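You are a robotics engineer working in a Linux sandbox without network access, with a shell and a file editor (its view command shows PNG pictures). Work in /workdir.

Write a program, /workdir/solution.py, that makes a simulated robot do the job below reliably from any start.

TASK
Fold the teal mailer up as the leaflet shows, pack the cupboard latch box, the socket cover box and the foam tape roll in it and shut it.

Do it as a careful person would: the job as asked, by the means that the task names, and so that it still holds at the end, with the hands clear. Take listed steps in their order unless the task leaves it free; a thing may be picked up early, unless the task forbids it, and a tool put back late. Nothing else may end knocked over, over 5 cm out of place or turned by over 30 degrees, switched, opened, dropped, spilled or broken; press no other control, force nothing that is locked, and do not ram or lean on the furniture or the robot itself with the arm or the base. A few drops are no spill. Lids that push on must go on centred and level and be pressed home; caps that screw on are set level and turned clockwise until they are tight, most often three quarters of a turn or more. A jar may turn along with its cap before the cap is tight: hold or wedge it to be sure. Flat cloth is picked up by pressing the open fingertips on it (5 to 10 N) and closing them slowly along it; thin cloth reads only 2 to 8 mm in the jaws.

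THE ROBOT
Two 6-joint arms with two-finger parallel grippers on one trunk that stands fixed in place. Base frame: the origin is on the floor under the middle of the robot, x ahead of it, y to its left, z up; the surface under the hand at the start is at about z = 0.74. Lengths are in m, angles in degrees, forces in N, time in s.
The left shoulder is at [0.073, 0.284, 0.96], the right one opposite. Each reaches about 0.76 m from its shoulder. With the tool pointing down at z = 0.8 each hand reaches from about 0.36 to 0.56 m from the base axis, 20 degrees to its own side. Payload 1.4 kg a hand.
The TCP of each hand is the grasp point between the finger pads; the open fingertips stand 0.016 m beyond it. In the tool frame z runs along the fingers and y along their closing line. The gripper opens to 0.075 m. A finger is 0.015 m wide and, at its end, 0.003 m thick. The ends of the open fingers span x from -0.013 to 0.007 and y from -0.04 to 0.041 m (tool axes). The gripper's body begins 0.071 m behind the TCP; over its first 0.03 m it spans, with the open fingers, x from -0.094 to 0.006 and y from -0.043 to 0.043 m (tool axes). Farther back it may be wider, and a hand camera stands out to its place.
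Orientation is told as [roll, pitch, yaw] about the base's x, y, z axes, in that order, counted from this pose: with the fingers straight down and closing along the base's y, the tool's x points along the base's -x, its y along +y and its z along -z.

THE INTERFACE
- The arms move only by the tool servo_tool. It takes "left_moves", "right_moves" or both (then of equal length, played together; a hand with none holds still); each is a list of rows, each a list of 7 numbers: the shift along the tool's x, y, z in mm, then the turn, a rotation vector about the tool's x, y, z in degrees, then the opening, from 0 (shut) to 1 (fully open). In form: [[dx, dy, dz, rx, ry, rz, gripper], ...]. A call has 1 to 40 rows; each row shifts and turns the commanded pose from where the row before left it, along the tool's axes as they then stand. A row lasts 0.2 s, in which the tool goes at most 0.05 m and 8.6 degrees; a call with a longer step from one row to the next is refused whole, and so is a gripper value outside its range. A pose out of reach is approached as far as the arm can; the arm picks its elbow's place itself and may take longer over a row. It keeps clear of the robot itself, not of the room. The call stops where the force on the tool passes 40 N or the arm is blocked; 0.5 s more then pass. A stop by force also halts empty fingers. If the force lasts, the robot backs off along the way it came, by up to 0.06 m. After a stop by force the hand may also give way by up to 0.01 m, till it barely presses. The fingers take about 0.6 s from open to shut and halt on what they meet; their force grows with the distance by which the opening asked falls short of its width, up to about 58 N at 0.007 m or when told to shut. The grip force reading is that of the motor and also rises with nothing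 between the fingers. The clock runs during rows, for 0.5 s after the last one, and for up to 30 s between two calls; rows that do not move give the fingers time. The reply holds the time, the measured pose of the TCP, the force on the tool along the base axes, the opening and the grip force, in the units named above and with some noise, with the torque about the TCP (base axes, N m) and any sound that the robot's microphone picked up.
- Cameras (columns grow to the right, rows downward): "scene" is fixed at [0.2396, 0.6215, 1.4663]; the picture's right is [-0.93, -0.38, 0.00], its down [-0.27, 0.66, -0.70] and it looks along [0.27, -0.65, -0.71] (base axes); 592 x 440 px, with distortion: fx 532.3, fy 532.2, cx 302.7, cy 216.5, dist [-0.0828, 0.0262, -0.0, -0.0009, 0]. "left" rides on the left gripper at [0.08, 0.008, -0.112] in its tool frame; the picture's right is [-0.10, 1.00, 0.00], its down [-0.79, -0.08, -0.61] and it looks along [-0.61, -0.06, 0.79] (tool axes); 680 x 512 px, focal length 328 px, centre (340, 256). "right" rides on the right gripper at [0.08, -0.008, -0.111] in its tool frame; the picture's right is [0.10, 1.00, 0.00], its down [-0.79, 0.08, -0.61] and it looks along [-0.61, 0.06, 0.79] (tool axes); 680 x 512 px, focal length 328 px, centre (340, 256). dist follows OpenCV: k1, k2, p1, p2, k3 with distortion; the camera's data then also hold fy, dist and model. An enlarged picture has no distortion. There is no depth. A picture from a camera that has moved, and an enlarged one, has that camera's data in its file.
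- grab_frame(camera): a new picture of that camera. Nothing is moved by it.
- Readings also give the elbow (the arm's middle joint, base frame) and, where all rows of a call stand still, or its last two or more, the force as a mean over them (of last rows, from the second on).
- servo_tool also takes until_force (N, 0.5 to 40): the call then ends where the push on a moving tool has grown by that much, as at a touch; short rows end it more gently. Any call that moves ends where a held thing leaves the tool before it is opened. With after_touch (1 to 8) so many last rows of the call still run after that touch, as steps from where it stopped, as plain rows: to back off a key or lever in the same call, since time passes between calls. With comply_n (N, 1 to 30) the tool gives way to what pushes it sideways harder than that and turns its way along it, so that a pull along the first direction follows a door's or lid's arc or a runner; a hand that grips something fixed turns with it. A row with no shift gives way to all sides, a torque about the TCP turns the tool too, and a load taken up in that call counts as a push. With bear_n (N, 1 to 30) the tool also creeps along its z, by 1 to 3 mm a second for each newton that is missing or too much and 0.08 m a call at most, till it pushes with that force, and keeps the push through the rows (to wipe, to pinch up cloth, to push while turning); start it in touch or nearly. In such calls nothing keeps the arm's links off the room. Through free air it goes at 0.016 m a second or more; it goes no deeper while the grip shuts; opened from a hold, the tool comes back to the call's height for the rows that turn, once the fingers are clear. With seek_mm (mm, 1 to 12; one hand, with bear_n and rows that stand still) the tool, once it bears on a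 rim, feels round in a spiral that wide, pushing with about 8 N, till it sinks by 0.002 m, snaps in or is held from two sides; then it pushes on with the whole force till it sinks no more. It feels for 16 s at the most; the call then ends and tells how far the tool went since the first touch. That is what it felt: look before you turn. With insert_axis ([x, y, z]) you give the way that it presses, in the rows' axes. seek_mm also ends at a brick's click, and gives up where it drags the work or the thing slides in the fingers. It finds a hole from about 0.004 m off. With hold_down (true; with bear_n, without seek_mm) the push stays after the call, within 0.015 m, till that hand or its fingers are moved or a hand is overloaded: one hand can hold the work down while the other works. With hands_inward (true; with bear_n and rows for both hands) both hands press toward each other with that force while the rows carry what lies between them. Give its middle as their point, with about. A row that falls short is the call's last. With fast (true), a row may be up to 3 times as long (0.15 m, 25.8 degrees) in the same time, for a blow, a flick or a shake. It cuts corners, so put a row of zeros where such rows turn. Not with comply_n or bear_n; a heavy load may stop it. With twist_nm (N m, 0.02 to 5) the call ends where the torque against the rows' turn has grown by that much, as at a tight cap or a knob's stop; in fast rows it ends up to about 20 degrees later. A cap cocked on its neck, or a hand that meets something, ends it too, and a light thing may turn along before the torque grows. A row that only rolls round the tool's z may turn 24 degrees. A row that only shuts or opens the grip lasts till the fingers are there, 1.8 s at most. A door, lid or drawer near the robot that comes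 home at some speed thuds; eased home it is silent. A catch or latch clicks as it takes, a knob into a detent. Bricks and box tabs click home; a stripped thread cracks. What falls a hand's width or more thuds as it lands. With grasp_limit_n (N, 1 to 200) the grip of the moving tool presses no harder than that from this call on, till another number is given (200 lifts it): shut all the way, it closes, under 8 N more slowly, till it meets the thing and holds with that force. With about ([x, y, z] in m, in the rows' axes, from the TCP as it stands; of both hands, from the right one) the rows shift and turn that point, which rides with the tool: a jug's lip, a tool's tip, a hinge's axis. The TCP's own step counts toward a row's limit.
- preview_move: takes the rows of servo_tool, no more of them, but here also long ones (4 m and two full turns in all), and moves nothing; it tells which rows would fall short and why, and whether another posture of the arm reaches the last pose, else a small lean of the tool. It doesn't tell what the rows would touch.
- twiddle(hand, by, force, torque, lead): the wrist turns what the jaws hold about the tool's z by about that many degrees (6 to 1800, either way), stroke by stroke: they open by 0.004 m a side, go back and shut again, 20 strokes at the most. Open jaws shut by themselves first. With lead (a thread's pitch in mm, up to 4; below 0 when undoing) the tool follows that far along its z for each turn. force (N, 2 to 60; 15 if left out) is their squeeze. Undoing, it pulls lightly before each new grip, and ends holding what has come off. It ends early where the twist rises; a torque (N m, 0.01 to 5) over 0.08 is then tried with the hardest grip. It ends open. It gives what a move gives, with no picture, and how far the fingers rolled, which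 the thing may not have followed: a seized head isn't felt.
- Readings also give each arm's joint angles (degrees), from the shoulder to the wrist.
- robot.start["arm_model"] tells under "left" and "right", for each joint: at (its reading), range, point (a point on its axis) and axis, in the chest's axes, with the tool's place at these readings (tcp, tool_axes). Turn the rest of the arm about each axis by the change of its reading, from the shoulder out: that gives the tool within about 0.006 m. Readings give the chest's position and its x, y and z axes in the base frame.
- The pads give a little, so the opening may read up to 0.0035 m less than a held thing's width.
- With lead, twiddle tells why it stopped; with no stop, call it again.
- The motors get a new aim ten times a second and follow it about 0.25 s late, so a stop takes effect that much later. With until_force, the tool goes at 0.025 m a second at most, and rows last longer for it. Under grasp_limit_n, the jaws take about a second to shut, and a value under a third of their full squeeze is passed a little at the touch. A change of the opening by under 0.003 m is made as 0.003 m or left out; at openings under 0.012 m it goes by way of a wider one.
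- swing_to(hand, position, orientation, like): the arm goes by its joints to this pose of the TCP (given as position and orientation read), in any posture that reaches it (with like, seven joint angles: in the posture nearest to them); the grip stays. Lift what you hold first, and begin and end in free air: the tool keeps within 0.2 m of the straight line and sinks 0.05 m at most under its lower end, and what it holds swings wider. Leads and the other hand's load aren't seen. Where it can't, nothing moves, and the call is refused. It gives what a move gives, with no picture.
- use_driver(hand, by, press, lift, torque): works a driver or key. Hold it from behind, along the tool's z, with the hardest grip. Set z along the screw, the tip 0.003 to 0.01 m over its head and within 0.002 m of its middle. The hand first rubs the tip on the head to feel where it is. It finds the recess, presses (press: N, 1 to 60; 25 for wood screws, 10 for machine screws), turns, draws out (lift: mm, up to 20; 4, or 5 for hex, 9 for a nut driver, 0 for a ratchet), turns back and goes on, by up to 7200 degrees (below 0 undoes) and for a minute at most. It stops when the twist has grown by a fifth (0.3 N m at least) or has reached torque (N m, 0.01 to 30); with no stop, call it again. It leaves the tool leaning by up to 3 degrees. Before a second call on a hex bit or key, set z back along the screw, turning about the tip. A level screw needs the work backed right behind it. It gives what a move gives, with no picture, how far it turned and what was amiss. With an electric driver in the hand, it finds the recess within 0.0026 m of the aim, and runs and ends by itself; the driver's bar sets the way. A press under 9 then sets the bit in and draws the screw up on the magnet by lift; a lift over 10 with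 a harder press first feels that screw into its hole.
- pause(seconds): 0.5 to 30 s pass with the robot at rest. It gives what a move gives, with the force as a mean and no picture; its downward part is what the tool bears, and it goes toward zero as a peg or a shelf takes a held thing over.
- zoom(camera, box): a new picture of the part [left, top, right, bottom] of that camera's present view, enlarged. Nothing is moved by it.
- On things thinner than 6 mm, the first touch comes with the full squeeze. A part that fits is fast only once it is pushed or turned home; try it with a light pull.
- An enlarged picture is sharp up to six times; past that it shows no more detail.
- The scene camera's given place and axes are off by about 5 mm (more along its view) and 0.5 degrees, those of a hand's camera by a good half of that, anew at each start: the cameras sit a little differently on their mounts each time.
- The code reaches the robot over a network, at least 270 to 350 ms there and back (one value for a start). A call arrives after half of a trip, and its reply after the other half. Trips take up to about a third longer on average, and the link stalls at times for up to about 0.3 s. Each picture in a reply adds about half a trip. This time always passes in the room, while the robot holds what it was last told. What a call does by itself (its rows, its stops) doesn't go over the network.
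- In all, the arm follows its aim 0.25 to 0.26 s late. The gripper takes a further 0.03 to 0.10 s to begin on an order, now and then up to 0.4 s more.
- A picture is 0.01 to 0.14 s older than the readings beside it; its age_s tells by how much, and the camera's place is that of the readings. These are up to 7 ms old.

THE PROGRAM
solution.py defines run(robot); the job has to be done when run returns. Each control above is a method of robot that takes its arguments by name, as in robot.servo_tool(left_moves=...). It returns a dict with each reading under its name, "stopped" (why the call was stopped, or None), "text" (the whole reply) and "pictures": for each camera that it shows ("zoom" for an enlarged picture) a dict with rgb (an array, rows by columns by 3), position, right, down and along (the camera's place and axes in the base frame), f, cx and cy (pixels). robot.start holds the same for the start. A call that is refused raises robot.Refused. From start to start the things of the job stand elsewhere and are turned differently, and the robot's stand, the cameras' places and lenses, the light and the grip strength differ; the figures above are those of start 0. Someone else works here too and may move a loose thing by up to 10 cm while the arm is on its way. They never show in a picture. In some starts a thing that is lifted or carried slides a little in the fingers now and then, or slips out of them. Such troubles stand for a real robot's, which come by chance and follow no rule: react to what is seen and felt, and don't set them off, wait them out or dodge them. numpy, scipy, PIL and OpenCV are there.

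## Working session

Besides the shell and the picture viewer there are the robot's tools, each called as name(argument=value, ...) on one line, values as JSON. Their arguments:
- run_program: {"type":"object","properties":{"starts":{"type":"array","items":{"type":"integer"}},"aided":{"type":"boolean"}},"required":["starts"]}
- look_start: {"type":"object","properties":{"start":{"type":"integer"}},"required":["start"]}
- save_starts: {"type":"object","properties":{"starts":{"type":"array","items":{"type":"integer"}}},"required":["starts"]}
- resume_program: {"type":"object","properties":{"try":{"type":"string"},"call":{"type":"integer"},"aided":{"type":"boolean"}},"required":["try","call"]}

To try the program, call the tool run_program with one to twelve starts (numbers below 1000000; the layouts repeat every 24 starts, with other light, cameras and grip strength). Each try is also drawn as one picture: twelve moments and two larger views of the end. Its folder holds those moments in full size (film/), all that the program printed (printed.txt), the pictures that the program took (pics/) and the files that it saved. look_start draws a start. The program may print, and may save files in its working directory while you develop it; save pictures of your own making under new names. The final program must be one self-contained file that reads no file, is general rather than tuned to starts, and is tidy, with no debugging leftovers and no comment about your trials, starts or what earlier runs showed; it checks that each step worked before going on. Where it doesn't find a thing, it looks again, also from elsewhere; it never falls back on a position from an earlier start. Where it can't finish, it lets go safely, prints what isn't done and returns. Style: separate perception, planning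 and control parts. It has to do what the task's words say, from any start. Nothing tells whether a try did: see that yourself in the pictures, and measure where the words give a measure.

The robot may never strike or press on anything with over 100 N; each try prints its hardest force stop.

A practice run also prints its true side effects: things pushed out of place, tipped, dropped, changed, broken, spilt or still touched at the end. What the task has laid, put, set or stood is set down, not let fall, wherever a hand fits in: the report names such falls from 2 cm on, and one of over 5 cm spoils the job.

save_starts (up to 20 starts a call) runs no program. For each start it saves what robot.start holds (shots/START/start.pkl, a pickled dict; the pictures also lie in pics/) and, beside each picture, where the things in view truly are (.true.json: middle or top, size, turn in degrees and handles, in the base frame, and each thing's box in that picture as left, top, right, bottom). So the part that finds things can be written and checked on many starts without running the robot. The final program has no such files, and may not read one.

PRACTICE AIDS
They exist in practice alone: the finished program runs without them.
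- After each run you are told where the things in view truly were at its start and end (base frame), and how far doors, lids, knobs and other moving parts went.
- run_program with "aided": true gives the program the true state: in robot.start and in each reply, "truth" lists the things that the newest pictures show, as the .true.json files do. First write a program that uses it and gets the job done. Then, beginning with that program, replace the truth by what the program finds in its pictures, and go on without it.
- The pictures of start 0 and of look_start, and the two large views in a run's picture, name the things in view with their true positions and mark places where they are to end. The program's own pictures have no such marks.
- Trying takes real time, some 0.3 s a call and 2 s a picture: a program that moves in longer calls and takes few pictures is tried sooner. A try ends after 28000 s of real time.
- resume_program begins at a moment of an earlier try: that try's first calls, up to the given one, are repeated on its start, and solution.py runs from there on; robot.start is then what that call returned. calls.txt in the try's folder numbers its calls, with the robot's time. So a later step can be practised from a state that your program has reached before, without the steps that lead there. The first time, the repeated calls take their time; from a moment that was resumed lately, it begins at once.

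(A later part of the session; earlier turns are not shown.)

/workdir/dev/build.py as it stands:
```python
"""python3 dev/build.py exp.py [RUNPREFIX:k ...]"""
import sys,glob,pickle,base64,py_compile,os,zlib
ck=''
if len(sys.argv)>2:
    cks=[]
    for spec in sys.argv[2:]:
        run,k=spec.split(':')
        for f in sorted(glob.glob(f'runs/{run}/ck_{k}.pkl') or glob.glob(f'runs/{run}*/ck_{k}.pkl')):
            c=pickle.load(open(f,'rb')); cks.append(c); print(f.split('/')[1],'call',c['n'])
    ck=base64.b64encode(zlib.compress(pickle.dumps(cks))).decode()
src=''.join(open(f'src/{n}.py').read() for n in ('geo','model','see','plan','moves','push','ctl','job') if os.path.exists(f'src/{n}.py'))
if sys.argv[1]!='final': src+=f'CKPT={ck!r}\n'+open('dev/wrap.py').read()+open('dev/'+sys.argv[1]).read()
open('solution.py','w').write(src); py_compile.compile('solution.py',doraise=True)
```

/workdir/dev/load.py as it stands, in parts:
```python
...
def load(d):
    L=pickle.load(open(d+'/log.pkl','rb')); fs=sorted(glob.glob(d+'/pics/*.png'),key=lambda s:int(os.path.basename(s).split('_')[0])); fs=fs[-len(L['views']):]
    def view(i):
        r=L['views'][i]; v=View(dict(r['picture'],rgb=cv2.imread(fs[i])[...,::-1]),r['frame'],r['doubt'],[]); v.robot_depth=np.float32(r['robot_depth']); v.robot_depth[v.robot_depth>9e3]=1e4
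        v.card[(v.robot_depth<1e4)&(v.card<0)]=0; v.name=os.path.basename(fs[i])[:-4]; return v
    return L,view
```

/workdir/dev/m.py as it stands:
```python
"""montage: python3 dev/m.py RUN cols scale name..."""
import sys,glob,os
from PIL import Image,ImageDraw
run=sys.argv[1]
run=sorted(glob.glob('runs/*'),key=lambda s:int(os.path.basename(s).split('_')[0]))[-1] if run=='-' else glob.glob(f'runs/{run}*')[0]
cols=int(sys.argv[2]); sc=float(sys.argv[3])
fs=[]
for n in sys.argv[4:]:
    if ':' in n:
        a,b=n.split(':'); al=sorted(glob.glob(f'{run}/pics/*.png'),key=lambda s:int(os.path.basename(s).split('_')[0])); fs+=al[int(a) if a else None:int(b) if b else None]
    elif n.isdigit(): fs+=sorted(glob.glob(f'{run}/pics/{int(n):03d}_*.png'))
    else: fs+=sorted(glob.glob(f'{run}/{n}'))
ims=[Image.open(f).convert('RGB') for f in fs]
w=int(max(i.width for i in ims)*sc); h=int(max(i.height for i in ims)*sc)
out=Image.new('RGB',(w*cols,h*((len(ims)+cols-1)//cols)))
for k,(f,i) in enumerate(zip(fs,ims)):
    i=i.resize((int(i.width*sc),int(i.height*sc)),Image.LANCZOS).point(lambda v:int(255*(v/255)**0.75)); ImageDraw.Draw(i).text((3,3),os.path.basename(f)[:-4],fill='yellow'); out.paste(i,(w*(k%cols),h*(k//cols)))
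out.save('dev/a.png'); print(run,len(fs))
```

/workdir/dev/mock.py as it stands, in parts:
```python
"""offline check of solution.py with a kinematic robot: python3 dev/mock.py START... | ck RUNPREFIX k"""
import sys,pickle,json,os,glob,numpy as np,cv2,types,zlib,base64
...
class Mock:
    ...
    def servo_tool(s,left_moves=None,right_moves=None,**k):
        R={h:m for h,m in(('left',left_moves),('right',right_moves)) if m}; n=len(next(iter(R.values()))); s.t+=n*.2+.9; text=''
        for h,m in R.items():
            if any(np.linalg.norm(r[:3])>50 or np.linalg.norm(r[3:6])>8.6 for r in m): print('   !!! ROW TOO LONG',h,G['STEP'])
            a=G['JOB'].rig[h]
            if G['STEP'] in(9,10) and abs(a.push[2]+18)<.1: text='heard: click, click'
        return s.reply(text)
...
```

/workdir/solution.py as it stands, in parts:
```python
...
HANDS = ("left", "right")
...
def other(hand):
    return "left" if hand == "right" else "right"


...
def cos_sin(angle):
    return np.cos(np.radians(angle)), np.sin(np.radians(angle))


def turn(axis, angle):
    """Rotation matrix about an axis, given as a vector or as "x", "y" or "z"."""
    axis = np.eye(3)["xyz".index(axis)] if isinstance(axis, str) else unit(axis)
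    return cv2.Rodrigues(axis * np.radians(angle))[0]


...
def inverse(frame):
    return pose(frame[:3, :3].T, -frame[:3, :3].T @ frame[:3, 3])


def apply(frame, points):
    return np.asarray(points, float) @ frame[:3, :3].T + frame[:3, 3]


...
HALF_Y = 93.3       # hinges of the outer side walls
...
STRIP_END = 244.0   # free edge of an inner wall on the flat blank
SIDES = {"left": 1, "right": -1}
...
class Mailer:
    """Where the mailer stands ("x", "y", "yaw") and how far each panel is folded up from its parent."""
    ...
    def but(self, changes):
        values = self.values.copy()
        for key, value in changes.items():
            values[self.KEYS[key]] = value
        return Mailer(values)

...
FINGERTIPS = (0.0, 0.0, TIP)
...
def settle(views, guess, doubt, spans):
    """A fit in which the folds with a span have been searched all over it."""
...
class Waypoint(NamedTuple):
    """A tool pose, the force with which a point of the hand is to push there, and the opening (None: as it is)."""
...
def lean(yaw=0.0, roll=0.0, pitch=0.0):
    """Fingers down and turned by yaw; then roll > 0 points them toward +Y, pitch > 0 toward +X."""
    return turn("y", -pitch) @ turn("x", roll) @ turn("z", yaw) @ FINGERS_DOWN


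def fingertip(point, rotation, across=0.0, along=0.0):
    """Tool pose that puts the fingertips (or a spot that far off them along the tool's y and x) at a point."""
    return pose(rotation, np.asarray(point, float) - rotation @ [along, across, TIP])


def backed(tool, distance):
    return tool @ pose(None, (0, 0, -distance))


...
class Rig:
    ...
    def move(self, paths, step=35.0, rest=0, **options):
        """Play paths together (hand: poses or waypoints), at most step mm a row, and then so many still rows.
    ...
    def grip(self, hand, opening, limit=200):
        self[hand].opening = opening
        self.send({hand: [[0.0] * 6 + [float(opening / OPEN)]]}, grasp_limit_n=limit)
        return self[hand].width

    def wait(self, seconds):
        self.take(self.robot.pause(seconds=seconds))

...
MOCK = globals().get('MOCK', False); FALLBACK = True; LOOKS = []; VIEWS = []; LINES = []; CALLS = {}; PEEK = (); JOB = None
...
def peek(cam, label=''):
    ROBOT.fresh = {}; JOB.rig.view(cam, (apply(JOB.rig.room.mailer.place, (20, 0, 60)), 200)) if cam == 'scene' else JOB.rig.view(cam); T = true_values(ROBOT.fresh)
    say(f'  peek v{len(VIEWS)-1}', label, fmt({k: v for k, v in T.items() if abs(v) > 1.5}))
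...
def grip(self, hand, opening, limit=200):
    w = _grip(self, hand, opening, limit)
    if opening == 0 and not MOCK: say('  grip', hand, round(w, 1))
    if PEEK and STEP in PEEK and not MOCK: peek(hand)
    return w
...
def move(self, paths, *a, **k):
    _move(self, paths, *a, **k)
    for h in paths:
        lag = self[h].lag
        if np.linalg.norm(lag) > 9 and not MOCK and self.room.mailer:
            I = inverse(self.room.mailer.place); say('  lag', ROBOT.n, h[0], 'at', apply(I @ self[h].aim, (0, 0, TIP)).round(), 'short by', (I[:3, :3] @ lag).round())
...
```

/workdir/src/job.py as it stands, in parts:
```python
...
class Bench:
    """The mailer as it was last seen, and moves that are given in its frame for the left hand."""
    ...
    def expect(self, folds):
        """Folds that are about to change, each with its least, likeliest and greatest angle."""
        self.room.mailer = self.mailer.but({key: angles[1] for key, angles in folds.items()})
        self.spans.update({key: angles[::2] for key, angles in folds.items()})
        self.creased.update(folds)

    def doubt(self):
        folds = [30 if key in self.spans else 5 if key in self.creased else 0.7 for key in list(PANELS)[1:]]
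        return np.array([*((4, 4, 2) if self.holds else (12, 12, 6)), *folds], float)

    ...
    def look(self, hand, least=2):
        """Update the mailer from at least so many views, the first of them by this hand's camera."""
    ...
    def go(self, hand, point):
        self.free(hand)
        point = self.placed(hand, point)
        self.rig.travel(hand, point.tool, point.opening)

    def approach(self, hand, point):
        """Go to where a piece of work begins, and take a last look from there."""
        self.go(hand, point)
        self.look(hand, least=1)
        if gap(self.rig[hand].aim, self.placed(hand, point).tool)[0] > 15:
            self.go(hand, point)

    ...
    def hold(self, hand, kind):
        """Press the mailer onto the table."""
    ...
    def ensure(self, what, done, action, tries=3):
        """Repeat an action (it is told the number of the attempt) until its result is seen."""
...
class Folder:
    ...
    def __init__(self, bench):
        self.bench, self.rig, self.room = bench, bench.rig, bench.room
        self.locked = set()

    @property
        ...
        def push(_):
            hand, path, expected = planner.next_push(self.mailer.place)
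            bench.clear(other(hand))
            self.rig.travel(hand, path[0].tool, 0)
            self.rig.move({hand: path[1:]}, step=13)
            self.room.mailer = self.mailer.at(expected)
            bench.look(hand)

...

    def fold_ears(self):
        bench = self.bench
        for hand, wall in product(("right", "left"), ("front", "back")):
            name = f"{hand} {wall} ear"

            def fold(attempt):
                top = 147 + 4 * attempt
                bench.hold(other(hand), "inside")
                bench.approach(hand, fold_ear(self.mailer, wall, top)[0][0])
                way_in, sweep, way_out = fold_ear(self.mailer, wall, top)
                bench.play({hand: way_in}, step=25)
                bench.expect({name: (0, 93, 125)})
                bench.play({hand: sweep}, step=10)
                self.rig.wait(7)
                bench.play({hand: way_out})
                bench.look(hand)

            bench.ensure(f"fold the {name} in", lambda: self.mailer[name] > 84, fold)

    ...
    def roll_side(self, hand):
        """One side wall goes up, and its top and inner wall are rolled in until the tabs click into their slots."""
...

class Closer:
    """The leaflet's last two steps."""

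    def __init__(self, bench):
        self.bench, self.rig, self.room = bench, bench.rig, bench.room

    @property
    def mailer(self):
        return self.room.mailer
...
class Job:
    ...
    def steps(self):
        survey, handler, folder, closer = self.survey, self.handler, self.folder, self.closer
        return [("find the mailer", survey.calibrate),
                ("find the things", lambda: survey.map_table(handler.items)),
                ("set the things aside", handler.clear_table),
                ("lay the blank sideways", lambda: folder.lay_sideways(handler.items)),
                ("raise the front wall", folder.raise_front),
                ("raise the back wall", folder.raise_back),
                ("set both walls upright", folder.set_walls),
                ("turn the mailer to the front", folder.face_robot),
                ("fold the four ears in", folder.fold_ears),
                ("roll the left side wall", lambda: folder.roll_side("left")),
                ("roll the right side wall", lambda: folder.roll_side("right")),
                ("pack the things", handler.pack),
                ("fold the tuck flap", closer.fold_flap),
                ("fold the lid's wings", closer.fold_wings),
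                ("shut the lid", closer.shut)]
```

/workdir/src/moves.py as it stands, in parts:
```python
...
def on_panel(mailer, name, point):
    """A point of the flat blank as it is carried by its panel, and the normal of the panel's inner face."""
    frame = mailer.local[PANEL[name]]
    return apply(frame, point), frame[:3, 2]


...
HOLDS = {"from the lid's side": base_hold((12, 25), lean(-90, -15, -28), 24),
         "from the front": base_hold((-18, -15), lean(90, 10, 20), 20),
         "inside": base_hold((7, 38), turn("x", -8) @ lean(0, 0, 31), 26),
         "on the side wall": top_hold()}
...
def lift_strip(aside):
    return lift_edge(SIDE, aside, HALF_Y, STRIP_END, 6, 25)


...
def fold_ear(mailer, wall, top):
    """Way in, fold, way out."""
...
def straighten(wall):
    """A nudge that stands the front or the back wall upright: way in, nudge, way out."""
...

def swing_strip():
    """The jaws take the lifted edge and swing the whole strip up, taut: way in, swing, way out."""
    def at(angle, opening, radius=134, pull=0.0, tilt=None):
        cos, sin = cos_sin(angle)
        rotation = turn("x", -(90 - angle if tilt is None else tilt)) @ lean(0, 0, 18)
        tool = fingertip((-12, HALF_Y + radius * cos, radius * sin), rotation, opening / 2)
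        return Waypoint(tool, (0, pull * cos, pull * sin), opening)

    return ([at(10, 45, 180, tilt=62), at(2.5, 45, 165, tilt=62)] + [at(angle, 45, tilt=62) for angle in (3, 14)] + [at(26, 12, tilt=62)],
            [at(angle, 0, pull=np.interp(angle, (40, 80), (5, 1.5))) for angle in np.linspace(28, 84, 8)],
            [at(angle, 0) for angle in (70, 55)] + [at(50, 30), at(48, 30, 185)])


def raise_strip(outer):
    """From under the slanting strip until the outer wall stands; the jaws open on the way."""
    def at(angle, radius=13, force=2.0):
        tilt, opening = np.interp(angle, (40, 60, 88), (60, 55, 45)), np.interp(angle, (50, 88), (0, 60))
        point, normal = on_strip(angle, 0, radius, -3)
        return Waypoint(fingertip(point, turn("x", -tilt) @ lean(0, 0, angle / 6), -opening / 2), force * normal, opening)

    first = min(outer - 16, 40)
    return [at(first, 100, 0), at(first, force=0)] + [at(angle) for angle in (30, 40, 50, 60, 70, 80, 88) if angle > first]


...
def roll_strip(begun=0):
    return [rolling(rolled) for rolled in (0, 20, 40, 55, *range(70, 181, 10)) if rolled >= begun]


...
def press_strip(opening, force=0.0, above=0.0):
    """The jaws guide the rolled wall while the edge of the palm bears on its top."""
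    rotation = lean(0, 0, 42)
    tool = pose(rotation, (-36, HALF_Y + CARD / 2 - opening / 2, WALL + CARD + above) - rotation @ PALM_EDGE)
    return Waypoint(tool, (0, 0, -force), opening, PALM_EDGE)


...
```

```bash
cd /workdir; cut -c1-170 $(ls -d runs/* | tail -1)/log.txt | head -70
```

```text
640 == 9 roll the left side wall
663 look#0 n426 l1 0.3s [403.   0.   0.] back=84 front=84 ERR x=-4
673   lag 430 l at [ -0. 201.  64.] short by [-4.  8.  2.]
676 look#1 n434 l2 0.9s [404.  -0.   1.] LO=0 LI=14 ERR LI=5 LT=-4
688   grip left 2.7
688   peek v3  LI=10 RFE=92 RBE=87 back=83 front=84 LT=4 LO=17 lid=16 LFE=98 LBE=91 x=407 y=-3
694   lag 442 l at [-12. 107. 133.] short by [ -5. -10.  -2.]
703 look#2 n450 l4 3.5s [406.  -1.   0.] LO=36 LI=14 ERR LI=6 LT=-5
714   peek v8 w=59.5 tip=[ -1. 117.  74.] LT=8 LI=17 LO=84 RFE=92 RBE=87 LFE=98 back=83 front=84 LBE=91 lid=16 x=407 y=-3
717   lag 457 l at [  0. 107.  70.] short by [ 5. 13. -3.]
717   peek v9 w=73.7 tip=[-5. 94. 72.] LT=18 LI=32 LO=91 LFE=98 RFE=92 RBE=87 LBE=94 back=83 front=84 lid=16 x=407 y=-3
720   peek v10 w=67.8 tip=[-3. 77. 56.] LT=61 LO=91 LFE=98 LI=36 LBE=97 RFE=92 RBE=87 back=83 front=84 lid=16 x=407 y=-3
724   peek v11 w=53.0 tip=[ 9. 70. 35.] LI=41 LO=89 LT=90 LFE=92 LBE=90 RFE=92 RBE=87 back=83 front=84 lid=16 x=407 y=-3
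727   peek v12 w=21.9 tip=[27. 83. 23.] LI=87 LO=90 LBE=90 LT=81 LFE=90 RFE=92 RBE=87 back=84 front=84 lid=16 x=407 y=-3
728   peek v13 w=10.6 tip=[28. 89. 22.] LO=90 LI=109 LBE=91 LT=69 LFE=91 RFE=92 RBE=87 back=83 front=84 lid=16 x=408 y=-3
732   peek v14 w=10.4 tip=[26. 91. 20.] LO=90 LI=109 LBE=90 LT=70 LFE=90 RFE=92 RBE=87 back=83 front=84 lid=16 x=408 y=-3
735   peek v15 w=8.9 tip=[21. 96. 13.] LO=90 LI=102 LBE=90 LT=79 LFE=90 RFE=92 RBE=87 back=83 front=84 lid=16 x=408 y=-3
738   ~ 478 heard: click, click
738   peek v16 w=10.8 tip=[22. 95. 12.] LI=90 LO=90 LBE=90 LT=90 LFE=90 RFE=92 RBE=87 front=88 back=84 lid=16 x=408 y=-3
741   peek v17 w=10.8 tip=[29. 89. 20.] LI=90 LO=90 LBE=90 LT=90 LFE=90 RFE=92 RBE=87 front=88 back=85 lid=12 x=408 y=-3
743   peek v18  LBE=89 LI=90 LO=90 LT=90 LFE=90 RFE=92 RBE=87 front=88 back=85 lid=12 x=408 y=-3
760 look#3 n495 l5 11.0s [408.  -1.   0.] LO=90 LT=89 LI=90 ERR LT=-6 LFE=9 LI=13
760   fallback
765 CK 10 496
765 == 10 roll the right side wall
776 look#4 n503 l1 0.1s [410.  -2.  -0.] 
779   peek v25 w=0.0 tip=[ 6. 40. 14.] LI=90 LO=90 LFE=90 front=88 LBE=90 LT=89 back=88 lid=12 RFE=92 RBE=87 x=412
784   lag 508 l at [ 7. 38.  2.] short by [  7. -10.   6.]
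797 look#5 n519 r1 0.1s [411.  -2.  -2.] back=88 ERR LT=-5
819 look#6 n531 r4 5.3s [413.  -2.  -2.] RO=-1 RI=13 ERR LI=4 LT=-5 RI=5
828   grip right 2.7
828   peek v31  RI=10 LI=86 LO=90 LFE=90 front=88 LBE=90 back=88 LT=94 RT=4 RO=17 lid=12 RFE=92 RBE=87 x=412 yaw=-2
835   lag 539 r at [ -12. -107.  133.] short by [-3. 31.  5.]
838 look#7 n543 r2 0.3s [413.  -3.  -3.] RO=24 RI=15 ERR LI=9 RI=5 RT=-6
838   fallback
849   grip right 0.0
849   peek v34  RI=15 LI=86 LO=90 LFE=90 LBE=90 front=88 back=88 RT=6 LT=94 RO=25 lid=12 RFE=92 RBE=87 x=412 yaw=-3
855   lag 551 r at [ -12. -107.  133.] short by [-7. 40.  4.]
859 look#8 n555 r2 0.4s [413.  -2.  -3.] RO=24 RI=15 ERR LFE=-7
859   fallback
859 TROUBLE 555 could not lock the right side wall
859 FAILED in 10 
```

```bash
cd /workdir; ls runs/064_start0/pics/*.png runs/064_start0/film | xargs -n1 basename | tr '\n' ' '; python3 - <<'E'
import pickle,numpy as np
np.set_printoptions(linewidth=200,precision=1,suppress=True)
L=pickle.load(open('runs/064_start0/log.pkl','rb'))
for n in (442,536,537,539,541,551,553):
    if n in L['calls']:
        c=L['calls'][n]; r=c['reply']; print(n,[ (k,len(v)) for k,v in c['args'].items() if 'moves' in k])
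        for h in ('left','right'): print('  ',h,np.array(r[h+'_position'])*1000,r[h+'_orientation'],'F',r[h+'_wrist_force'],'T',r[h+'_torque'],'q',np.array(r[h+'_joint angles']),'post',c['arms'][h]['posture'], 'elbow',r[h+'_elbow'])
E
python3 dev/m.py 064_start0 3 0.75 -9:
```

```text
475_left.png 483_left.png 484_zoom.png 490_left.png 495_left.png 496_zoom.png 497_right.png 500_left.png 506_left.png 509_left.png 512_left.png 515_left.png 518_left.png 521_left.png 524_left.png 527_left.png 530_left.png 533_left.png 535_left.png 538_left.png 539_zoom.png 540_right.png 544_left.png 547_left.png 555_left.png 558_left.png 572_right.png 579_right.png 580_zoom.png 581_left.png 584_right.png 590_right.png 596_right.png 597_zoom.png 603_right.png 608_right.png 609_zoom.png film: 00_639s.png 01_673s.png 02_673s.png 03_709s.png 04_709s.png 05_748s.png 06_748s.png 07_787s.png 08_787s.png 09_829s.png 10_829s.png 11_860s.png 442 [('left_moves', 26)]
   left [390.6 121.5 889. ] [-5.2, -15.9, 1.7] F [-0.3, 3.2, 0.9] T [0.08, 0.03, -0.08] q [ 26.6  18.8   0.  103.2  41.5  92.8  27.1] post [ 27.5  19.4 102.8  41.7  91.4  28.5] elbow [0.1541, 0.253, 1.21]
   right [401.3 -48.4 748.5] [9.4, -27.0, -5.7] F [-0.5, -0.6, 25.4] T [0.08, -0.26, -0.03] q [ 36.9  37.3   0.  115.1   1.  100.5  37.8] post [ 37.1  36.7 115.4  -0.5 101.   37.8] elbow [0.2039, -0.1922, 1.17]
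536 [('right_moves', 1)]
   left [403.8  52.1 745. ] [-4.5, -26.0, 0.0] F [0.1, -1.6, 27.1] T [0.58, -0.04, 0.12] q [ 37.1  39.2   0.  111.3   5.7 101.6  33.6] post [ 37.   38.6 111.9   2.4 100.3  35.4] elbow [0.2092, 0.187, 1.165]
   right [ 390.4 -231.6  807.2] [63.3, -5.5, -20.2] F [0.5, -3.0, 0.3] T [-0.03, 0.01, 0.02] q [-14.9  36.1   0.  126.8   1.7  27.6  11.2] post [-14.4  34.9 126.7   3.3  26.4  11. ] elbow [0.2289, -0.345, 1.173]
539 [('right_moves', 26)]
   left [403.7  52.8 746.4] [-4.5, -26.0, 0.1] F [-1.8, 1.0, 28.7] T [-0.16, -0.53, 0.01] q [ 37.   39.    0.  111.4   5.9 101.6  33.6] post [ 37.   38.6 111.9   2.4 100.3  35.4] elbow [0.2081, 0.188, 1.165]
   right [ 392.  -141.   883.5] [2.2, -16.9, -5.5] F [-1.9, -8.2, -3.8] T [0.14, -0.24, 0.24] q [ 25.3  18.1   0.  105.3  40.9  96.6  29.5] post [ 27.3  18.7 103.6  40.4  92.6  32.3] elbow [0.1518, -0.257, 1.211]
541 [('right_moves', 11)]
   left [403.6  52.5 744.7] [-4.6, -25.8, 0.4] F [-1.4, 0.6, 28.4] T [-0.08, -0.39, -0.03] q [ 37.   39.2   0.  111.4   5.8 101.6  33.9] post [ 37.   38.6 111.9   2.4 100.3  35.4] elbow [0.2092, 0.188, 1.1648]
   right [ 389.3 -217.1  898.4] [45.0, -10.3, -16.6] F [-3.1, 3.5, -2.4] T [-0.02, -0.07, -0.05] q [ -6.5  12.2   0.  121.6  26.5  47.7  13.5] post [ -6.5  11.6 121.2  27.9  47.7  12.9] elbow [0.135, -0.309, 1.2181]
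551 [('right_moves', 26)]
   left [403.7  52.6 744.7] [-4.7, -25.8, 0.5] F [-1.1, 0.2, 28.8] T [-0.18, -0.48, 0.02] q [ 37.   39.2   0.  111.4   5.8 101.5  34. ] post [ 37.   38.6 111.9   2.4 100.3  35.4] elbow [0.2092, 0.188, 1.1648]
   right [ 395.5 -149.8  884.3] [0.4, -17.9, -6.7] F [-0.7, -8.5, -2.9] T [-0.06, -0.16, 0.01] q [ 24.7  17.9   0.  105.3  41.2  98.9  30.1] post [ 27.2  18.8 103.5  40.4  92.6  32.3] elbow [0.152, -0.258, 1.2109]
553 [('right_moves', 11)]
   left [403.6  52.6 744.7] [-4.7, -25.8, 0.6] F [-0.6, 0.9, 29.8] T [-0.06, -0.43, 0.0] q [ 36.9  39.2   0.  111.4   5.7 101.5  34. ] post [ 37.   38.6 111.9   2.4 100.3  35.4] elbow [0.2092, 0.188, 1.1648]
   right [ 386.2 -217.1  898.8] [45.3, -10.2, -16.7] F [0.3, 0.9, -2.3] T [-0.05, -0.06, -0.06] q [ -6.7  11.7   0.  122.3  26.4  47.3  13.4] post [ -6.5  11.6 121.2  27.9  47.7  13. ] elbow [0.133, -0.309, 1.2181]
runs/064_start0 9
```

View /workdir/runs/064_start0/film.png

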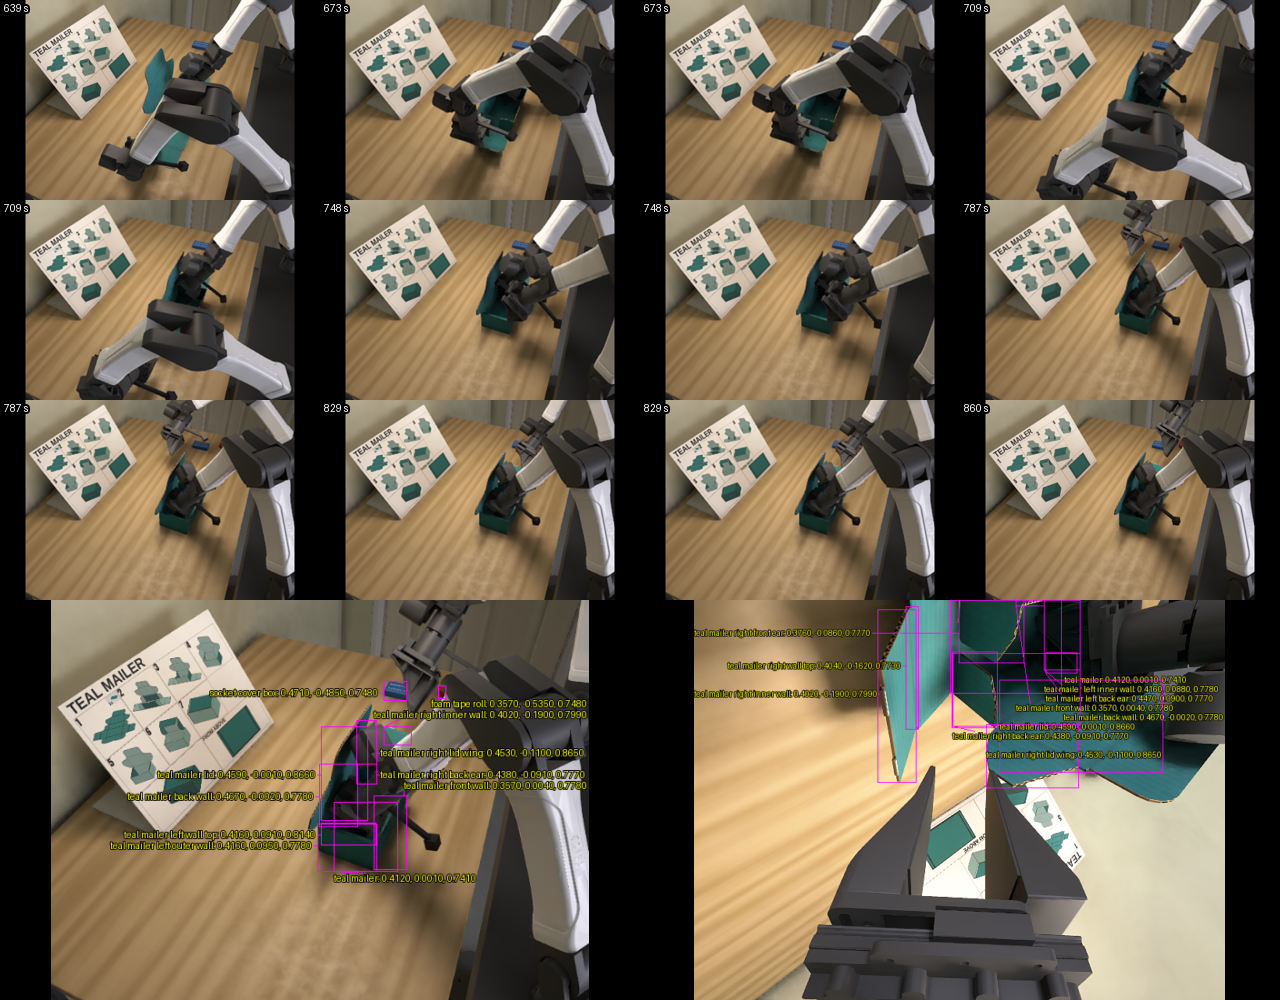

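```bash
cd /workdir; for r in 059_start0 059_start9 059_start10; do echo $r; sed -n '/== 8/,/== 9/p' runs/$r/log.txt | cut -c1-150; done; python3 - <<'E'
import pickle,numpy as np
for r in ('059_start0','059_start9','059_start10'):
    L=pickle.load(open(f'runs/{r}/log.pkl','rb'))
    for l in L['looks']:
        if l['step']==8: print(r,{k:round(v,1) for k,v in l['truth'].items() if 'ear' in k or k in('front','back')}, np.round(l['estimate'][3:5]))
E
sed -n 76,85p dev/common.py
```

```text
059_start0
516 == 8 fold the four ears in
520 look#22 n343 l1 0.1s [408.  -1.   1.] 
527   lag 347 l at [ 7. 38.  2.] short by [ 6. -7.  7.]
530 look#23 n350 r1 0.0s [407.  -6.   0.] 
550 look#24 n359 r2 0.2s [407.  -5.   1.] RFE=92
554 look#25 n362 r1 0.1s [407.  -6.   0.] 
562   lag 366 r at [ 32. -59.  20.] short by [-9. -2. -9.]
573 look#26 n371 r2 0.2s [408.  -6.   0.] RBE=87
586 look#27 n378 r1 0.0s [408.  -3.   0.]  ERR lid=8 flap=5
586   fallback
596 look#28 n385 l1 0.0s [405.  -1.   1.] 
615 look#29 n394 l2 0.1s [406.  -1.   1.] LFE=98
619 look#30 n397 l1 0.1s [405.  -0.   1.] 
638 look#31 n406 l2 0.1s [407.  -1.   1.] LBE=91
640 CK 9 407
640 == 9 roll the left side wall
059_start9
558 == 8 fold the four ears in
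562 look#22 n353 l1 0.1s [412.   2.   0.] 
569   lag 357 l at [ 7. 38.  2.] short by [ 8. -5.  5.]
573 look#23 n360 r1 0.0s [409.  -1.  -0.] 
581   lag 364 r at [-30. -59.  20.] short by [ 9. -4. -1.]
592 look#24 n369 r2 0.1s [410.  -3.  -0.] RFE=97
596 look#25 n372 r1 0.0s [409.  -1.   0.] 
615 look#26 n381 r2 0.1s [410.  -2.  -0.] RBE=88
628 look#27 n388 r1 0.1s [411.   0.  -0.] 
635   lag 392 r at [  7. -38.   2.] short by [13.  1.  7.]
639 look#28 n395 l1 0.0s [409.   4.   0.]  ERR y=5
658 look#29 n404 l2 0.1s [410.   3.  -0.] LFE=94 ERR y=4
663 look#30 n407 l1 0.0s [408.   3.  -0.] 
671   lag 411 l at [38. 59. 20.] short by [-8.  1. -8.]
682 look#31 n416 l2 0.2s [410.   3.  -0.] LBE=88 ERR y=4
684 CK 9 417
684 == 9 roll the left side wall
059_start10
523 == 8 fold the four ears in
528 look#21 n327 l1 0.0s [407.   2.   0.] 
535   ~ 331 stopped in row 15 (left hand): the arm was blocked (hand on something outside); the commanded pose is now the measured one
535 TROUBLE 331 a move was stopped: stopped in row 15 (left hand): the arm was blocked (hand on something outside); the commanded pose is now the meas
538   lag 333 l at [-47.  51. 104.] short by [ 7. -4. 10.]
541 look#22 n338 l3 0.1s [404.   1.   0.] 
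546 look#23 n341 l1 0.0s [408.   1.   0.] 
553   lag 345 l at [ 7. 38.  2.] short by [11. -2.  7.]
556 look#24 n348 r1 0.0s [406.  -2.  -0.] 
576 look#25 n357 r2 0.2s [406.  -3.   0.] RFE=97
581 look#26 n360 r1 0.1s [406.  -1.   0.] 
589   lag 364 r at [ 33. -59.  20.] short by [-9. -2. -7.]
600 look#27 n369 r2 0.1s [407.  -2.   0.] RBE=91
614 look#28 n376 r1 0.1s [408.  -0.   0.] 
625 look#29 n383 l1 0.0s [404.   2.   0.] 
634   lag 387 l at [-33.  59.  20.] short by [10.  4. -2.]
645 look#30 n392 l2 0.2s [405.   3.  -0.] LFE=99
649 look#31 n395 l1 0.0s [403.   2.  -0.] 
669 look#32 n404 l2 0.1s [406.   3.   0.] LBE=90
671 CK 9 405
671 == 9 roll the left side wall
059_start0 {'front': 82.5, 'left front ear': -1.1, 'back': 78.0, 'left back ear': -1.2, 'right front ear': -1.1} [83. 77.]
059_start0 {'back': 78.0, 'front': 82.5, 'right front ear': -1.1, 'left back ear': -1.2, 'left front ear': -1.1} [83. 78.]
059_start0 {'back': 78.0, 'front': 74.5, 'left back ear': -1.2, 'left front ear': -1.1, 'right front ear': 91.9, 'right back ear': -1.2} [75. 77.]
059_start0 {'back': 78.0, 'front': 74.5, 'right back ear': -1.2, 'left back ear': -1.2, 'left front ear': -1.1} [75. 78.]
059_start0 {'front': 74.5, 'back': 63.8, 'left front ear': -1.1, 'left back ear': -1.2, 'right back ear': 87.1, 'right front ear': 91.9} [74. 63.]
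059_start0 {'right front ear': 91.9, 'front': 74.5, 'right back ear': 87.1, 'back': 63.8, 'left front ear': -1.0} [75. 61.]
059_start0 {'right front ear': 91.9, 'right back ear': 87.1, 'front': 74.5, 'back': 63.9, 'left front ear': -1.0} [74. 62.]
059_start0 {'right front ear': 91.8, 'right back ear': 87.1, 'front': 73.0, 'back': 63.9, 'left front ear': 97.7, 'left back ear': -1.2} [73. 63.]
059_start0 {'right front ear': 91.8, 'right back ear': 87.1, 'front': 73.0, 'back': 63.9, 'left back ear': -1.2} [73. 63.]
059_start0 {'right front ear': 91.8, 'right back ear': 87.1, 'front': 73.0, 'back': 63.1, 'left back ear': 91.3, 'left front ear': 97.7} [73. 63.]
059_start9 {'front': 82.7, 'left front ear': -1.1, 'back': 77.9, 'left back ear': -0.8, 'right front ear': -1.1} [83. 77.]
059_start9 {'front': 82.7, 'back': 77.9, 'right front ear': -1.1, 'left front ear': -1.1, 'left back ear': -0.8} [83. 77.]
059_start9 {'back': 77.9, 'front': 74.8, 'left back ear': -0.8, 'left front ear': -1.1, 'right front ear': 96.9, 'right back ear': -0.8} [75. 77.]
059_start9 {'back': 77.9, 'front': 74.8, 'right back ear': -0.8, 'left back ear': -0.8, 'left front ear': -1.1} [75. 77.]
059_start9 {'front': 74.8, 'back': 66.4, 'left front ear': -1.1, 'left back ear': -0.8, 'right back ear': 87.6, 'right front ear': 96.9} [75. 66.]
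059_start9 {'right front ear': 96.9, 'front': 74.8, 'right back ear': 87.6, 'back': 66.4, 'left front ear': -1.1} [75. 66.]
059_start9 {'right front ear': 96.9, 'front': 74.8, 'right back ear': 87.6, 'back': 66.4, 'left front ear': -1.1} [75. 65.]
059_start9 {'right front ear': 96.8, 'front': 71.9, 'right back ear': 87.6, 'back': 66.4, 'left front ear': 93.9, 'left back ear': -0.7} [72. 66.]
059_start9 {'right front ear': 96.8, 'front': 71.9, 'right back ear': 87.6, 'back': 66.4, 'left back ear': -0.7} [72. 65.]
059_start9 {'right front ear': 96.8, 'front': 71.9, 'right back ear': 87.6, 'back': 61.4, 'left back ear': 87.6, 'left front ear': 93.9} [72. 61.]
059_start10 {'front': 83.7, 'left front ear': -0.9, 'back': 76.8, 'left back ear': -1.1, 'right front ear': -0.9} [84. 76.]
059_start10 {'right front ear': -0.9, 'left front ear': -0.9, 'right back ear': -1.1} [84. 75.]
059_start10 {'front': 83.6, 'left front ear': -0.9, 'back': 76.7, 'left back ear': -1.1, 'right front ear': -0.9} [84. 75.]
059_start10 {'front': 83.6, 'back': 76.7, 'right front ear': -0.9, 'left front ear': -0.9, 'left back ear': -1.1} [84. 75.]
059_start10 {'front': 75.6, 'back': 76.7, 'left front ear': -0.9, 'left back ear': -1.1, 'right front ear': 96.9, 'right back ear': -1.1} [76. 75.]
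059_start10 {'front': 75.6, 'back': 76.7, 'right back ear': -1.1, 'left front ear': -0.9, 'left back ear': -1.1, 'right front ear': 96.9} [76. 76.]
059_start10 {'front': 75.6, 'back': 64.5, 'left front ear': -0.9, 'left back ear': -1.1, 'right back ear': 90.6, 'right front ear': 96.9} [76. 64.]
059_start10 {'right front ear': 96.9, 'front': 75.6, 'right back ear': 90.6, 'back': 64.6, 'left front ear': -0.9} [76. 64.]
059_start10 {'right front ear': 96.9, 'right back ear': 90.6, 'front': 75.6, 'back': 64.6, 'left front ear': -0.9, 'left back ear': -1.1} [75. 63.]
059_start10 {'right front ear': 96.8, 'right back ear': 90.6, 'front': 71.0, 'back': 64.6, 'left front ear': 98.9, 'left back ear': -1.1} [71. 63.]
059_start10 {'right front ear': 96.8, 'right back ear': 90.6, 'front': 71.0, 'back': 64.6, 'left back ear': -1.1, 'left front ear': 98.9} [71. 64.]
059_start10 {'right front ear': 96.8, 'right back ear': 90.5, 'front': 71.0, 'back': 65.5, 'left back ear': 90.4, 'left front ear': 98.9} [71. 65.]
def ear(d,side,which,top=147,r=41):
    h=side; s=SIDES[side]; e=-1 if which=='front' else 1; name=f'{side} {which} ear'
    def P(a,F=0,r=r,back=0):
        p,n=panel_point({**d.folds,name:a},name,e*(54+20),s*(90+r),-4-back)
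        yaw=np.interp(a,(0,90,145),(10,15,22) if e<0 else (3,18,35))
        p[2]=np.interp(a,(30,90,147),(19,24,20)); return (tip(p,turn('z',s*yaw)@ori(0,-s*62)),n*F)
    S=P(0,back=25 if e<0 else 14)[0]; d.rig[h].opening=0
    d.move(**{h:[shifted(S,[0,s*55,25]),S]},step=25)
    d.move(**{h:[P(a,min(2.7,a*.15)) for a in np.linspace(0,top,11)]},step=10,say=True); wait(d,7); d.truth('held',cam=h,**{name:top})
    d.move(**{h:[P(a) for a in (top-20,top-40,85)]+[shifted(P(70)[0],[0,s*30,5]),shifted(P(70)[0],[0,s*70,25])]},step=15); d.truth(name,cam=h,**{name:85})
```

```bash
cd /workdir; python3 - <<'E'
def sub(f,a,b,n=1):
    s=open(f).read(); assert s.count(a)>=1,(f,a); open(f,'w').write(s.replace(a,b))
s=open('src/moves.py').read()
a=s.index('def swing_strip('); b=s.index('def raise_strip(')
s=s[:a]+'''def swing_strip(slope):
    """The jaws take the edge, which stands at a slope over the hinge, and swing the strip up taut: way in, swing, way out."""
    def at(angle, opening, radius=134, pull=0.0):
        cos, sin = cos_sin(angle)
        rotation = turn("x", -min(62, 90 - angle)) @ lean(0, 0, 18)
        tool = fingertip((-12, HALF_Y + radius * cos, radius * sin), rotation, opening / 2)
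        return Waypoint(tool, (0, pull * cos, pull * sin), opening)

    under, taken = max(3, slope - 8), max(26, slope + 2)
    return ([at(under + 7, 45, 180), at(under - 0.5, 45, 165), at(under, 45), at((under + taken) / 2, 45), at(taken, 12)],
            [at(angle, 0, pull=np.interp(angle, (40, 80), (5, 1.5))) for angle in np.linspace(taken + 2, 86, 8)],
            [at(angle, 0) for angle in (70, 55)] + [at(50, 30), at(48, 30, 185)])


'''+s[b:]
open('src/moves.py','w').write(s)
s=open('src/job.py').read()
a=s.index('    def fold_ears('); b=s.index('class Closer:')
s=s[:a]+'''    def fold_ears(self, hands=HANDS[::-1]):
        """An ear that stands out ever so little catches the side wall, so each has to stay a little too far in."""
        bench = self.bench
        for hand, wall in product(hands, ("front", "back")):
            name = f"{hand} {wall} ear"

            def fold(attempt):
                top = (151 if wall == "front" else 162) + 4 * attempt
                bench.hold(other(hand), "inside")
                bench.approach(hand, fold_ear(self.mailer, wall, top)[0][0])
                way_in, sweep, way_out = fold_ear(self.mailer, wall, top)
                bench.play({hand: way_in}, step=25)
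                bench.expect({name: (0, 96, 125), wall: (50, self.mailer[wall] - 5, 95)})
                bench.play({hand: sweep}, step=10)
                self.rig.wait(8)
                bench.play({hand: way_out})
                bench.look(hand)

            bench.ensure(f"fold the {name} in", lambda: self.mailer[name] > 91.5, fold)

    def straighten_walls(self, hand):
        for wall in ("back", "front"):
            if self.mailer[wall] < 86:
                way_in, nudge, way_out = straighten(wall)
                self.bench.go(hand, way_in[0])
                self.bench.play({hand: way_in[1:]}, step=25)
                self.bench.expect({wall: (70, 85, 100)})
                self.bench.play({hand: nudge}, step=8, rest=2)
                self.bench.play({hand: way_out})


class SideWall:
    """One side wall goes up, and its top and inner wall are rolled in until their two tabs click into the slots."""

    def __init__(self, folder, hand):
        self.folder, self.bench, self.rig, self.hand = folder, folder.bench, folder.rig, hand
        self.outer, self.top, self.inner = (f"{hand} {part}" for part in ("outer", "top", "inner"))
        self.clicks = self.rig.clicks

    @property
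    def mailer(self):
        return self.bench.mailer

    @property
    def rolled(self):
        return self.mailer[self.top] + self.mailer[self.inner]

    @property
    def slope(self):
        """Of the strip's free edge over its hinge on the base."""
        _, out, height = on_panel(self.mailer, self.inner, (0, SIDES[self.hand] * STRIP_END, 0))[0]
        return np.degrees(np.arctan2(height, abs(out) - HALF_Y))

    def locked(self):
        return self.rig.clicks >= self.clicks + 2

    def lift(self, attempt):
        bench, hand = self.bench, self.hand
        self.folder.fold_ears([hand])
        self.folder.straighten_walls(hand)
        way_in, lift, way_out = lift_strip((0, 12, -12)[attempt % 3])
        bench.approach(hand, way_in[0])
        bench.play({hand: way_in}, step=20)
        bench.expect({self.outer: (0, 2, 30), self.inner: (0, 15, 30)})
        bench.play({hand: lift}, step=8, rest=10)
        bench.play({hand: way_out}, step=18)

    def swing(self):
        bench, hand = self.bench, self.hand
        way_in, swing, way_out = swing_strip(self.slope)
        bench.go(hand, way_in[0])
        bench.expect({self.outer: (0, 38, 75), self.inner: (0, 15, 45)})
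        bench.play({hand: way_in}, step=10)
        self.rig.grip(hand, 0, 25)
        bench.play({hand: swing}, step=12, rest=10)
        bench.play({hand: way_out}, step=15)

    def roll(self):
        """The jaws' opening is varied under the palm's pressure until the tabs find their slots."""
        bench, hand, rolled = self.bench, self.hand, self.rolled
        way_in = (raise_strip if rolled < 55 else straddle_strip)(self.mailer[self.outer])
        bench.go(hand, way_in[0])
        bench.expect({self.outer: (30, 88, 100), self.top: (10, 85, 110), self.inner: (20, 95, 110)})
        bench.play({hand: way_in}, step=14)
        bench.play({hand: roll_strip(0 if rolled < 55 else min(rolled - 20, 90)) + [press_strip(7.5)]}, step=7, rest=3)
        for opening, force in ((11, 26), (7, 26), (11, 30), (14, 30)):
            if not self.locked():
                bench.play({hand: [press_strip(opening, force)]}, rest=4)
        bench.play({hand: [press_strip(self.rig[hand].opening)]})
        self.rig.grip(hand, 40)
        self.rig.move({hand: [backed(self.rig[hand].aim, 110)]}, step=15)

    def press_top(self):
        bench, hand, path = self.bench, self.hand, HOLDS["on the side wall"]
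        bench.approach(hand, path[0])
        bench.play({hand: path[:-2]}, step=20)
        bench.play({hand: path[-2:]}, step=5, rest=3)
        bench.play({hand: path[-2::-1]}, step=20)
        bench.expect({self.outer: (30, 88, 100), self.top: (10, 85, 110), self.inner: (20, 95, 110)})

    def advance(self, attempt):
        """The next piece of work, as the strip stands."""
        self.bench.hold(other(self.hand), "inside")
        if self.rolled > 160 and self.mailer[self.outer] > 80:
            self.press_top()
        elif self.slope < 4:
            self.lift(attempt)
        elif self.mailer[self.outer] < 22:
            self.swing()
        else:
            self.roll()
        if self.locked():
            self.bench.settle([self.outer, self.top, self.inner, f"{self.hand} front ear", f"{self.hand} back ear"])
        self.bench.look(self.hand)

    def make(self):
        self.bench.ensure(f"lock the {self.hand} side wall", self.locked, self.advance, tries=8)


'''+s[b:]
s=s.replace('lambda: folder.roll_side("left")','lambda: SideWall(folder, "left").make()').replace('lambda: folder.roll_side("right")','lambda: SideWall(folder, "right").make()')
s=s.replace('''    def doubt(self):
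''','''    def settle(self, folds):
        """Folds that are locked at a right angle from now on."""
        self.room.mailer = self.mailer.but(dict.fromkeys(folds, 90))
        self.spans = {key: span for key, span in self.spans.items() if key not in folds}
        self.creased.difference_update(folds)

    def doubt(self):
''')
s=s.replace("        self.locked = set()\n","")
open('src/job.py','w').write(s)
sub('dev/mock.py',"abs(a.push[2]+18)<.1","a.contact[2]<-70 and a.push[2]<-10")
E
cat > dev/e1.py <<'E'
_play = Bench.play
def play(self, paths, *a, **k):
    h = list(paths)[0]
    _play(self, paths, *a, **k)
    if STEP in PEEK and not MOCK and len(paths) == 1 and h not in self.holds and (self.mailer[h + ' outer'] > 80 or len(paths[h]) == 11): peek(h, f'w={self.rig[h].width:.1f} tip={apply(inverse(self.mailer.place) @ self.rig[h].tool, FINGERTIPS).round()}')
Bench.play = play
_ensure = Bench.ensure
Bench.ensure = lambda self, what, done, action, tries=3: _ensure(self, what, done, action, min(tries, 3) if STEP > 7 else tries)
def run(robot):
    global PEEK
    PEEK=(9,10)
    steps(robot, 10)
E
python3 dev/build.py e1.py && timeout 500 python3 dev/mock.py -q 0; python3 dev/build.py e1.py 059_start0:9 059_start9:9 059_start10:9; python3 - <<'E'
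import pickle,numpy as np,types
M=types.ModuleType('s'); exec(open('solution.py').read(),M.__dict__)
for r in ('059_start0','059_start9','059_start10'):
    L=pickle.load(open(f'runs/{r}/log.pkl','rb'))
    print([round(float(l['estimate'][M.Mailer.KEYS[k]]-v),1) for l in L['looks'] if l['step']==8 for k,v in l['truth'].items() if 'ear' in k and v>50])
E
```

```text
start 0
   612.0 DONE
   
059_start0 call 407
059_start9 call 417
059_start10 call 405
[1.6, 1.7, 2.4, 2.3, 1.7, 2.3, 1.7, 2.4, 1.4, 1.0, 2.4, 1.4, 2.4, 1.2, 0.1, 2.0]
[2.1, 1.0, 2.4, 1.4, 1.0, 1.4, 0.9, 1.6, 0.8, 1.5, 1.6, 0.7, 1.2, 0.7, 1.0, 2.1]
[2.4, 2.4, 0.8, 2.3, 1.5, 0.8, 1.5, 0.7, 1.6, 0.6, 1.7, 1.6, 0.5, 1.7, 1.6, 0.4, 1.8, 2.6]
```

```bash
cd /workdir; sed -i 's/self.mailer\[name\] > 91.5, fold/self.mailer[name] > 93, fold/' src/job.py; python3 dev/build.py e1.py 059_start0:9 059_start9:9 059_start10:9
```

```text
059_start0 call 407
059_start9 call 417
059_start10 call 405
```

resume_program(try="059_start9", call=417, aided=true)

```text
start 9: the program ran to its end; ended at 808 s after 81 calls; force stops 0; side effects: kit mailer is still touched; picture: runs/065_start9/film.png
truly, at the start (base frame, m): teal mailer middle [0.438, -0.071, 0.741], turned -89.0 degrees; cupboard latch box middle [0.394, 0.411, 0.749], turned 21.0 degrees; teal mailer inside top [0.442, -0.071, 0.743], turned -89.0 degrees; socket cover box middle [0.618, -0.295, 0.748], turned -68.0 degrees; foam tape roll middle [0.293, -0.255, 0.748], turned -163.0 degrees; teal mailer right front ear middle [0.351, -0.186, 0.741], turned to -0.0 degrees (shut 90.0, open 0.0); teal mailer right outer wall middle [0.44, -0.201, 0.741], turned to -0.0 degrees (shut 90.0, open 0.0); teal mailer front wall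 middle [0.347, -0.073, 0.741], turned to -0.0 degrees (shut 90.0, open 0.0); teal mailer right wall top middle [0.441, -0.241, 0.741], turned to 0.0 degrees (shut 90.0, open 0.0); teal mailer left front ear middle [0.346, 0.041, 0.741], turned to -0.0 degrees (shut 90.0, open 0.0); teal mailer right inner wall middle [0.442, -0.28, 0.741], turned to 0.0 degrees (shut 90.0, open 0.0); teal mailer right back ear middle [0.529, -0.183, 0.741], turned to 0.0 degrees (shut 90.0, open 0.0); teal mailer left outer wall middle [0.435, 0.059, 0.741], turned to -0.0 degrees (shut 90.0, open 0.0); teal mailer back wall middle [0.528, -0.069, 0.741], turned to -0.0 degrees (shut 90.0, open 0.0); teal mailer left wall top middle [0.434, 0.099, 0.741], turned to 0.0 degrees (shut 90.0, open 0.0); teal mailer left inner wall middle [0.434, 0.138, 0.741], turned to 0.0 degrees (shut 90.0, open 0.0)
truly, at the end (base frame, m): teal mailer middle [0.412, -0.002, 0.741], turned -91.0 degrees; cupboard latch box middle [0.389, 0.484, 0.749], turned -3.0 degrees; socket cover box middle [0.384, -0.489, 0.748], turned 0.0 degrees; teal mailer right front ear middle [0.377, -0.089, 0.779], turned to 96.7 degrees (shut 90.0, open 0.0); teal mailer left wall top middle [0.414, 0.088, 0.816], turned to 69.4 degrees (shut 90.0, open 0.0); teal mailer right back ear middle [0.446, -0.094, 0.779], turned to 87.4 degrees (shut 90.0, open 0.0); teal mailer front wall middle [0.354, -0.002, 0.777], turned to 83.6 degrees (shut 90.0, open 0.0); teal mailer back wall middle [0.471, -0.003, 0.778], turned to 82.4 degrees (shut 90.0, open 0.0); teal mailer left front ear middle [0.38, 0.088, 0.779], turned to 89.5 degrees (shut 90.0, open 0.0); teal mailer left inner wall middle [0.414, 0.084, 0.781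], turned to 108.9 degrees (shut 90.0, open 0.0); teal mailer right outer wall middle [0.411, -0.132, 0.742], turned to 0.5 degrees (shut 90.0, open 0.0); teal mailer left outer wall middle [0.414, 0.091, 0.778], turned to 89.8 degrees (shut 90.0, open 0.0); teal mailer left back ear middle [0.448, 0.087, 0.779], turned to 89.5 degrees (shut 90.0, open 0.0); teal mailer left lid wing middle [0.475, 0.106, 0.866], turned to 1.1 degrees (shut 90.0, open 0.0); teal mailer lid middle [0.473, -0.003, 0.866], turned to 10.3 degrees (shut 90.0, open 0.0); teal mailer right wall top middle [0.41, -0.172, 0.742], turned to -0.1 degrees (shut 90.0, open 0.0)
truly, parts that move: teal mailer right front ear turns from 90 (shut) to 0 (open) degrees: -0 at the start, -0 to 96.8 on the way, 96.7 at the end; teal mailer right outer wall turns from 90 (shut) to 0 (open) degrees: -0 at the start, -0 to 0.5 on the way, 0.5 at the end; teal mailer front wall turns from 90 (shut) to 0 (open) degrees: -0 at the start, -0 to 92.5 on the way, 83.6 at the end; teal mailer right wall top turns from 90 (shut) to 0 (open) degrees: 0 at the start, -0.1 to 0 on the way, -0.1 at the end; teal mailer left front ear turns from 90 (shut) to 0 (open) degrees: -0 at the start, -0 to 93.9 on the way, 89.5 at the end; teal mailer right inner wall turns from 90 (shut) to 0 (open) degrees: 0 at the start, -0.1 to 0 on the way, -0.1 at the end; teal mailer right back ear turns from 90 (shut) to 0 (open) degrees: 0 at the start, 0 to 87.6 on the way, 87.4 at the end; teal mailer left outer wall turns from 90 (shut) to 0 (open) degrees: -0 at the start, -0 to 90.4 on the way, 89.8 at the end
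806 TROUBLE 498 could not lock the left side wall
806 FAILED in 9
```

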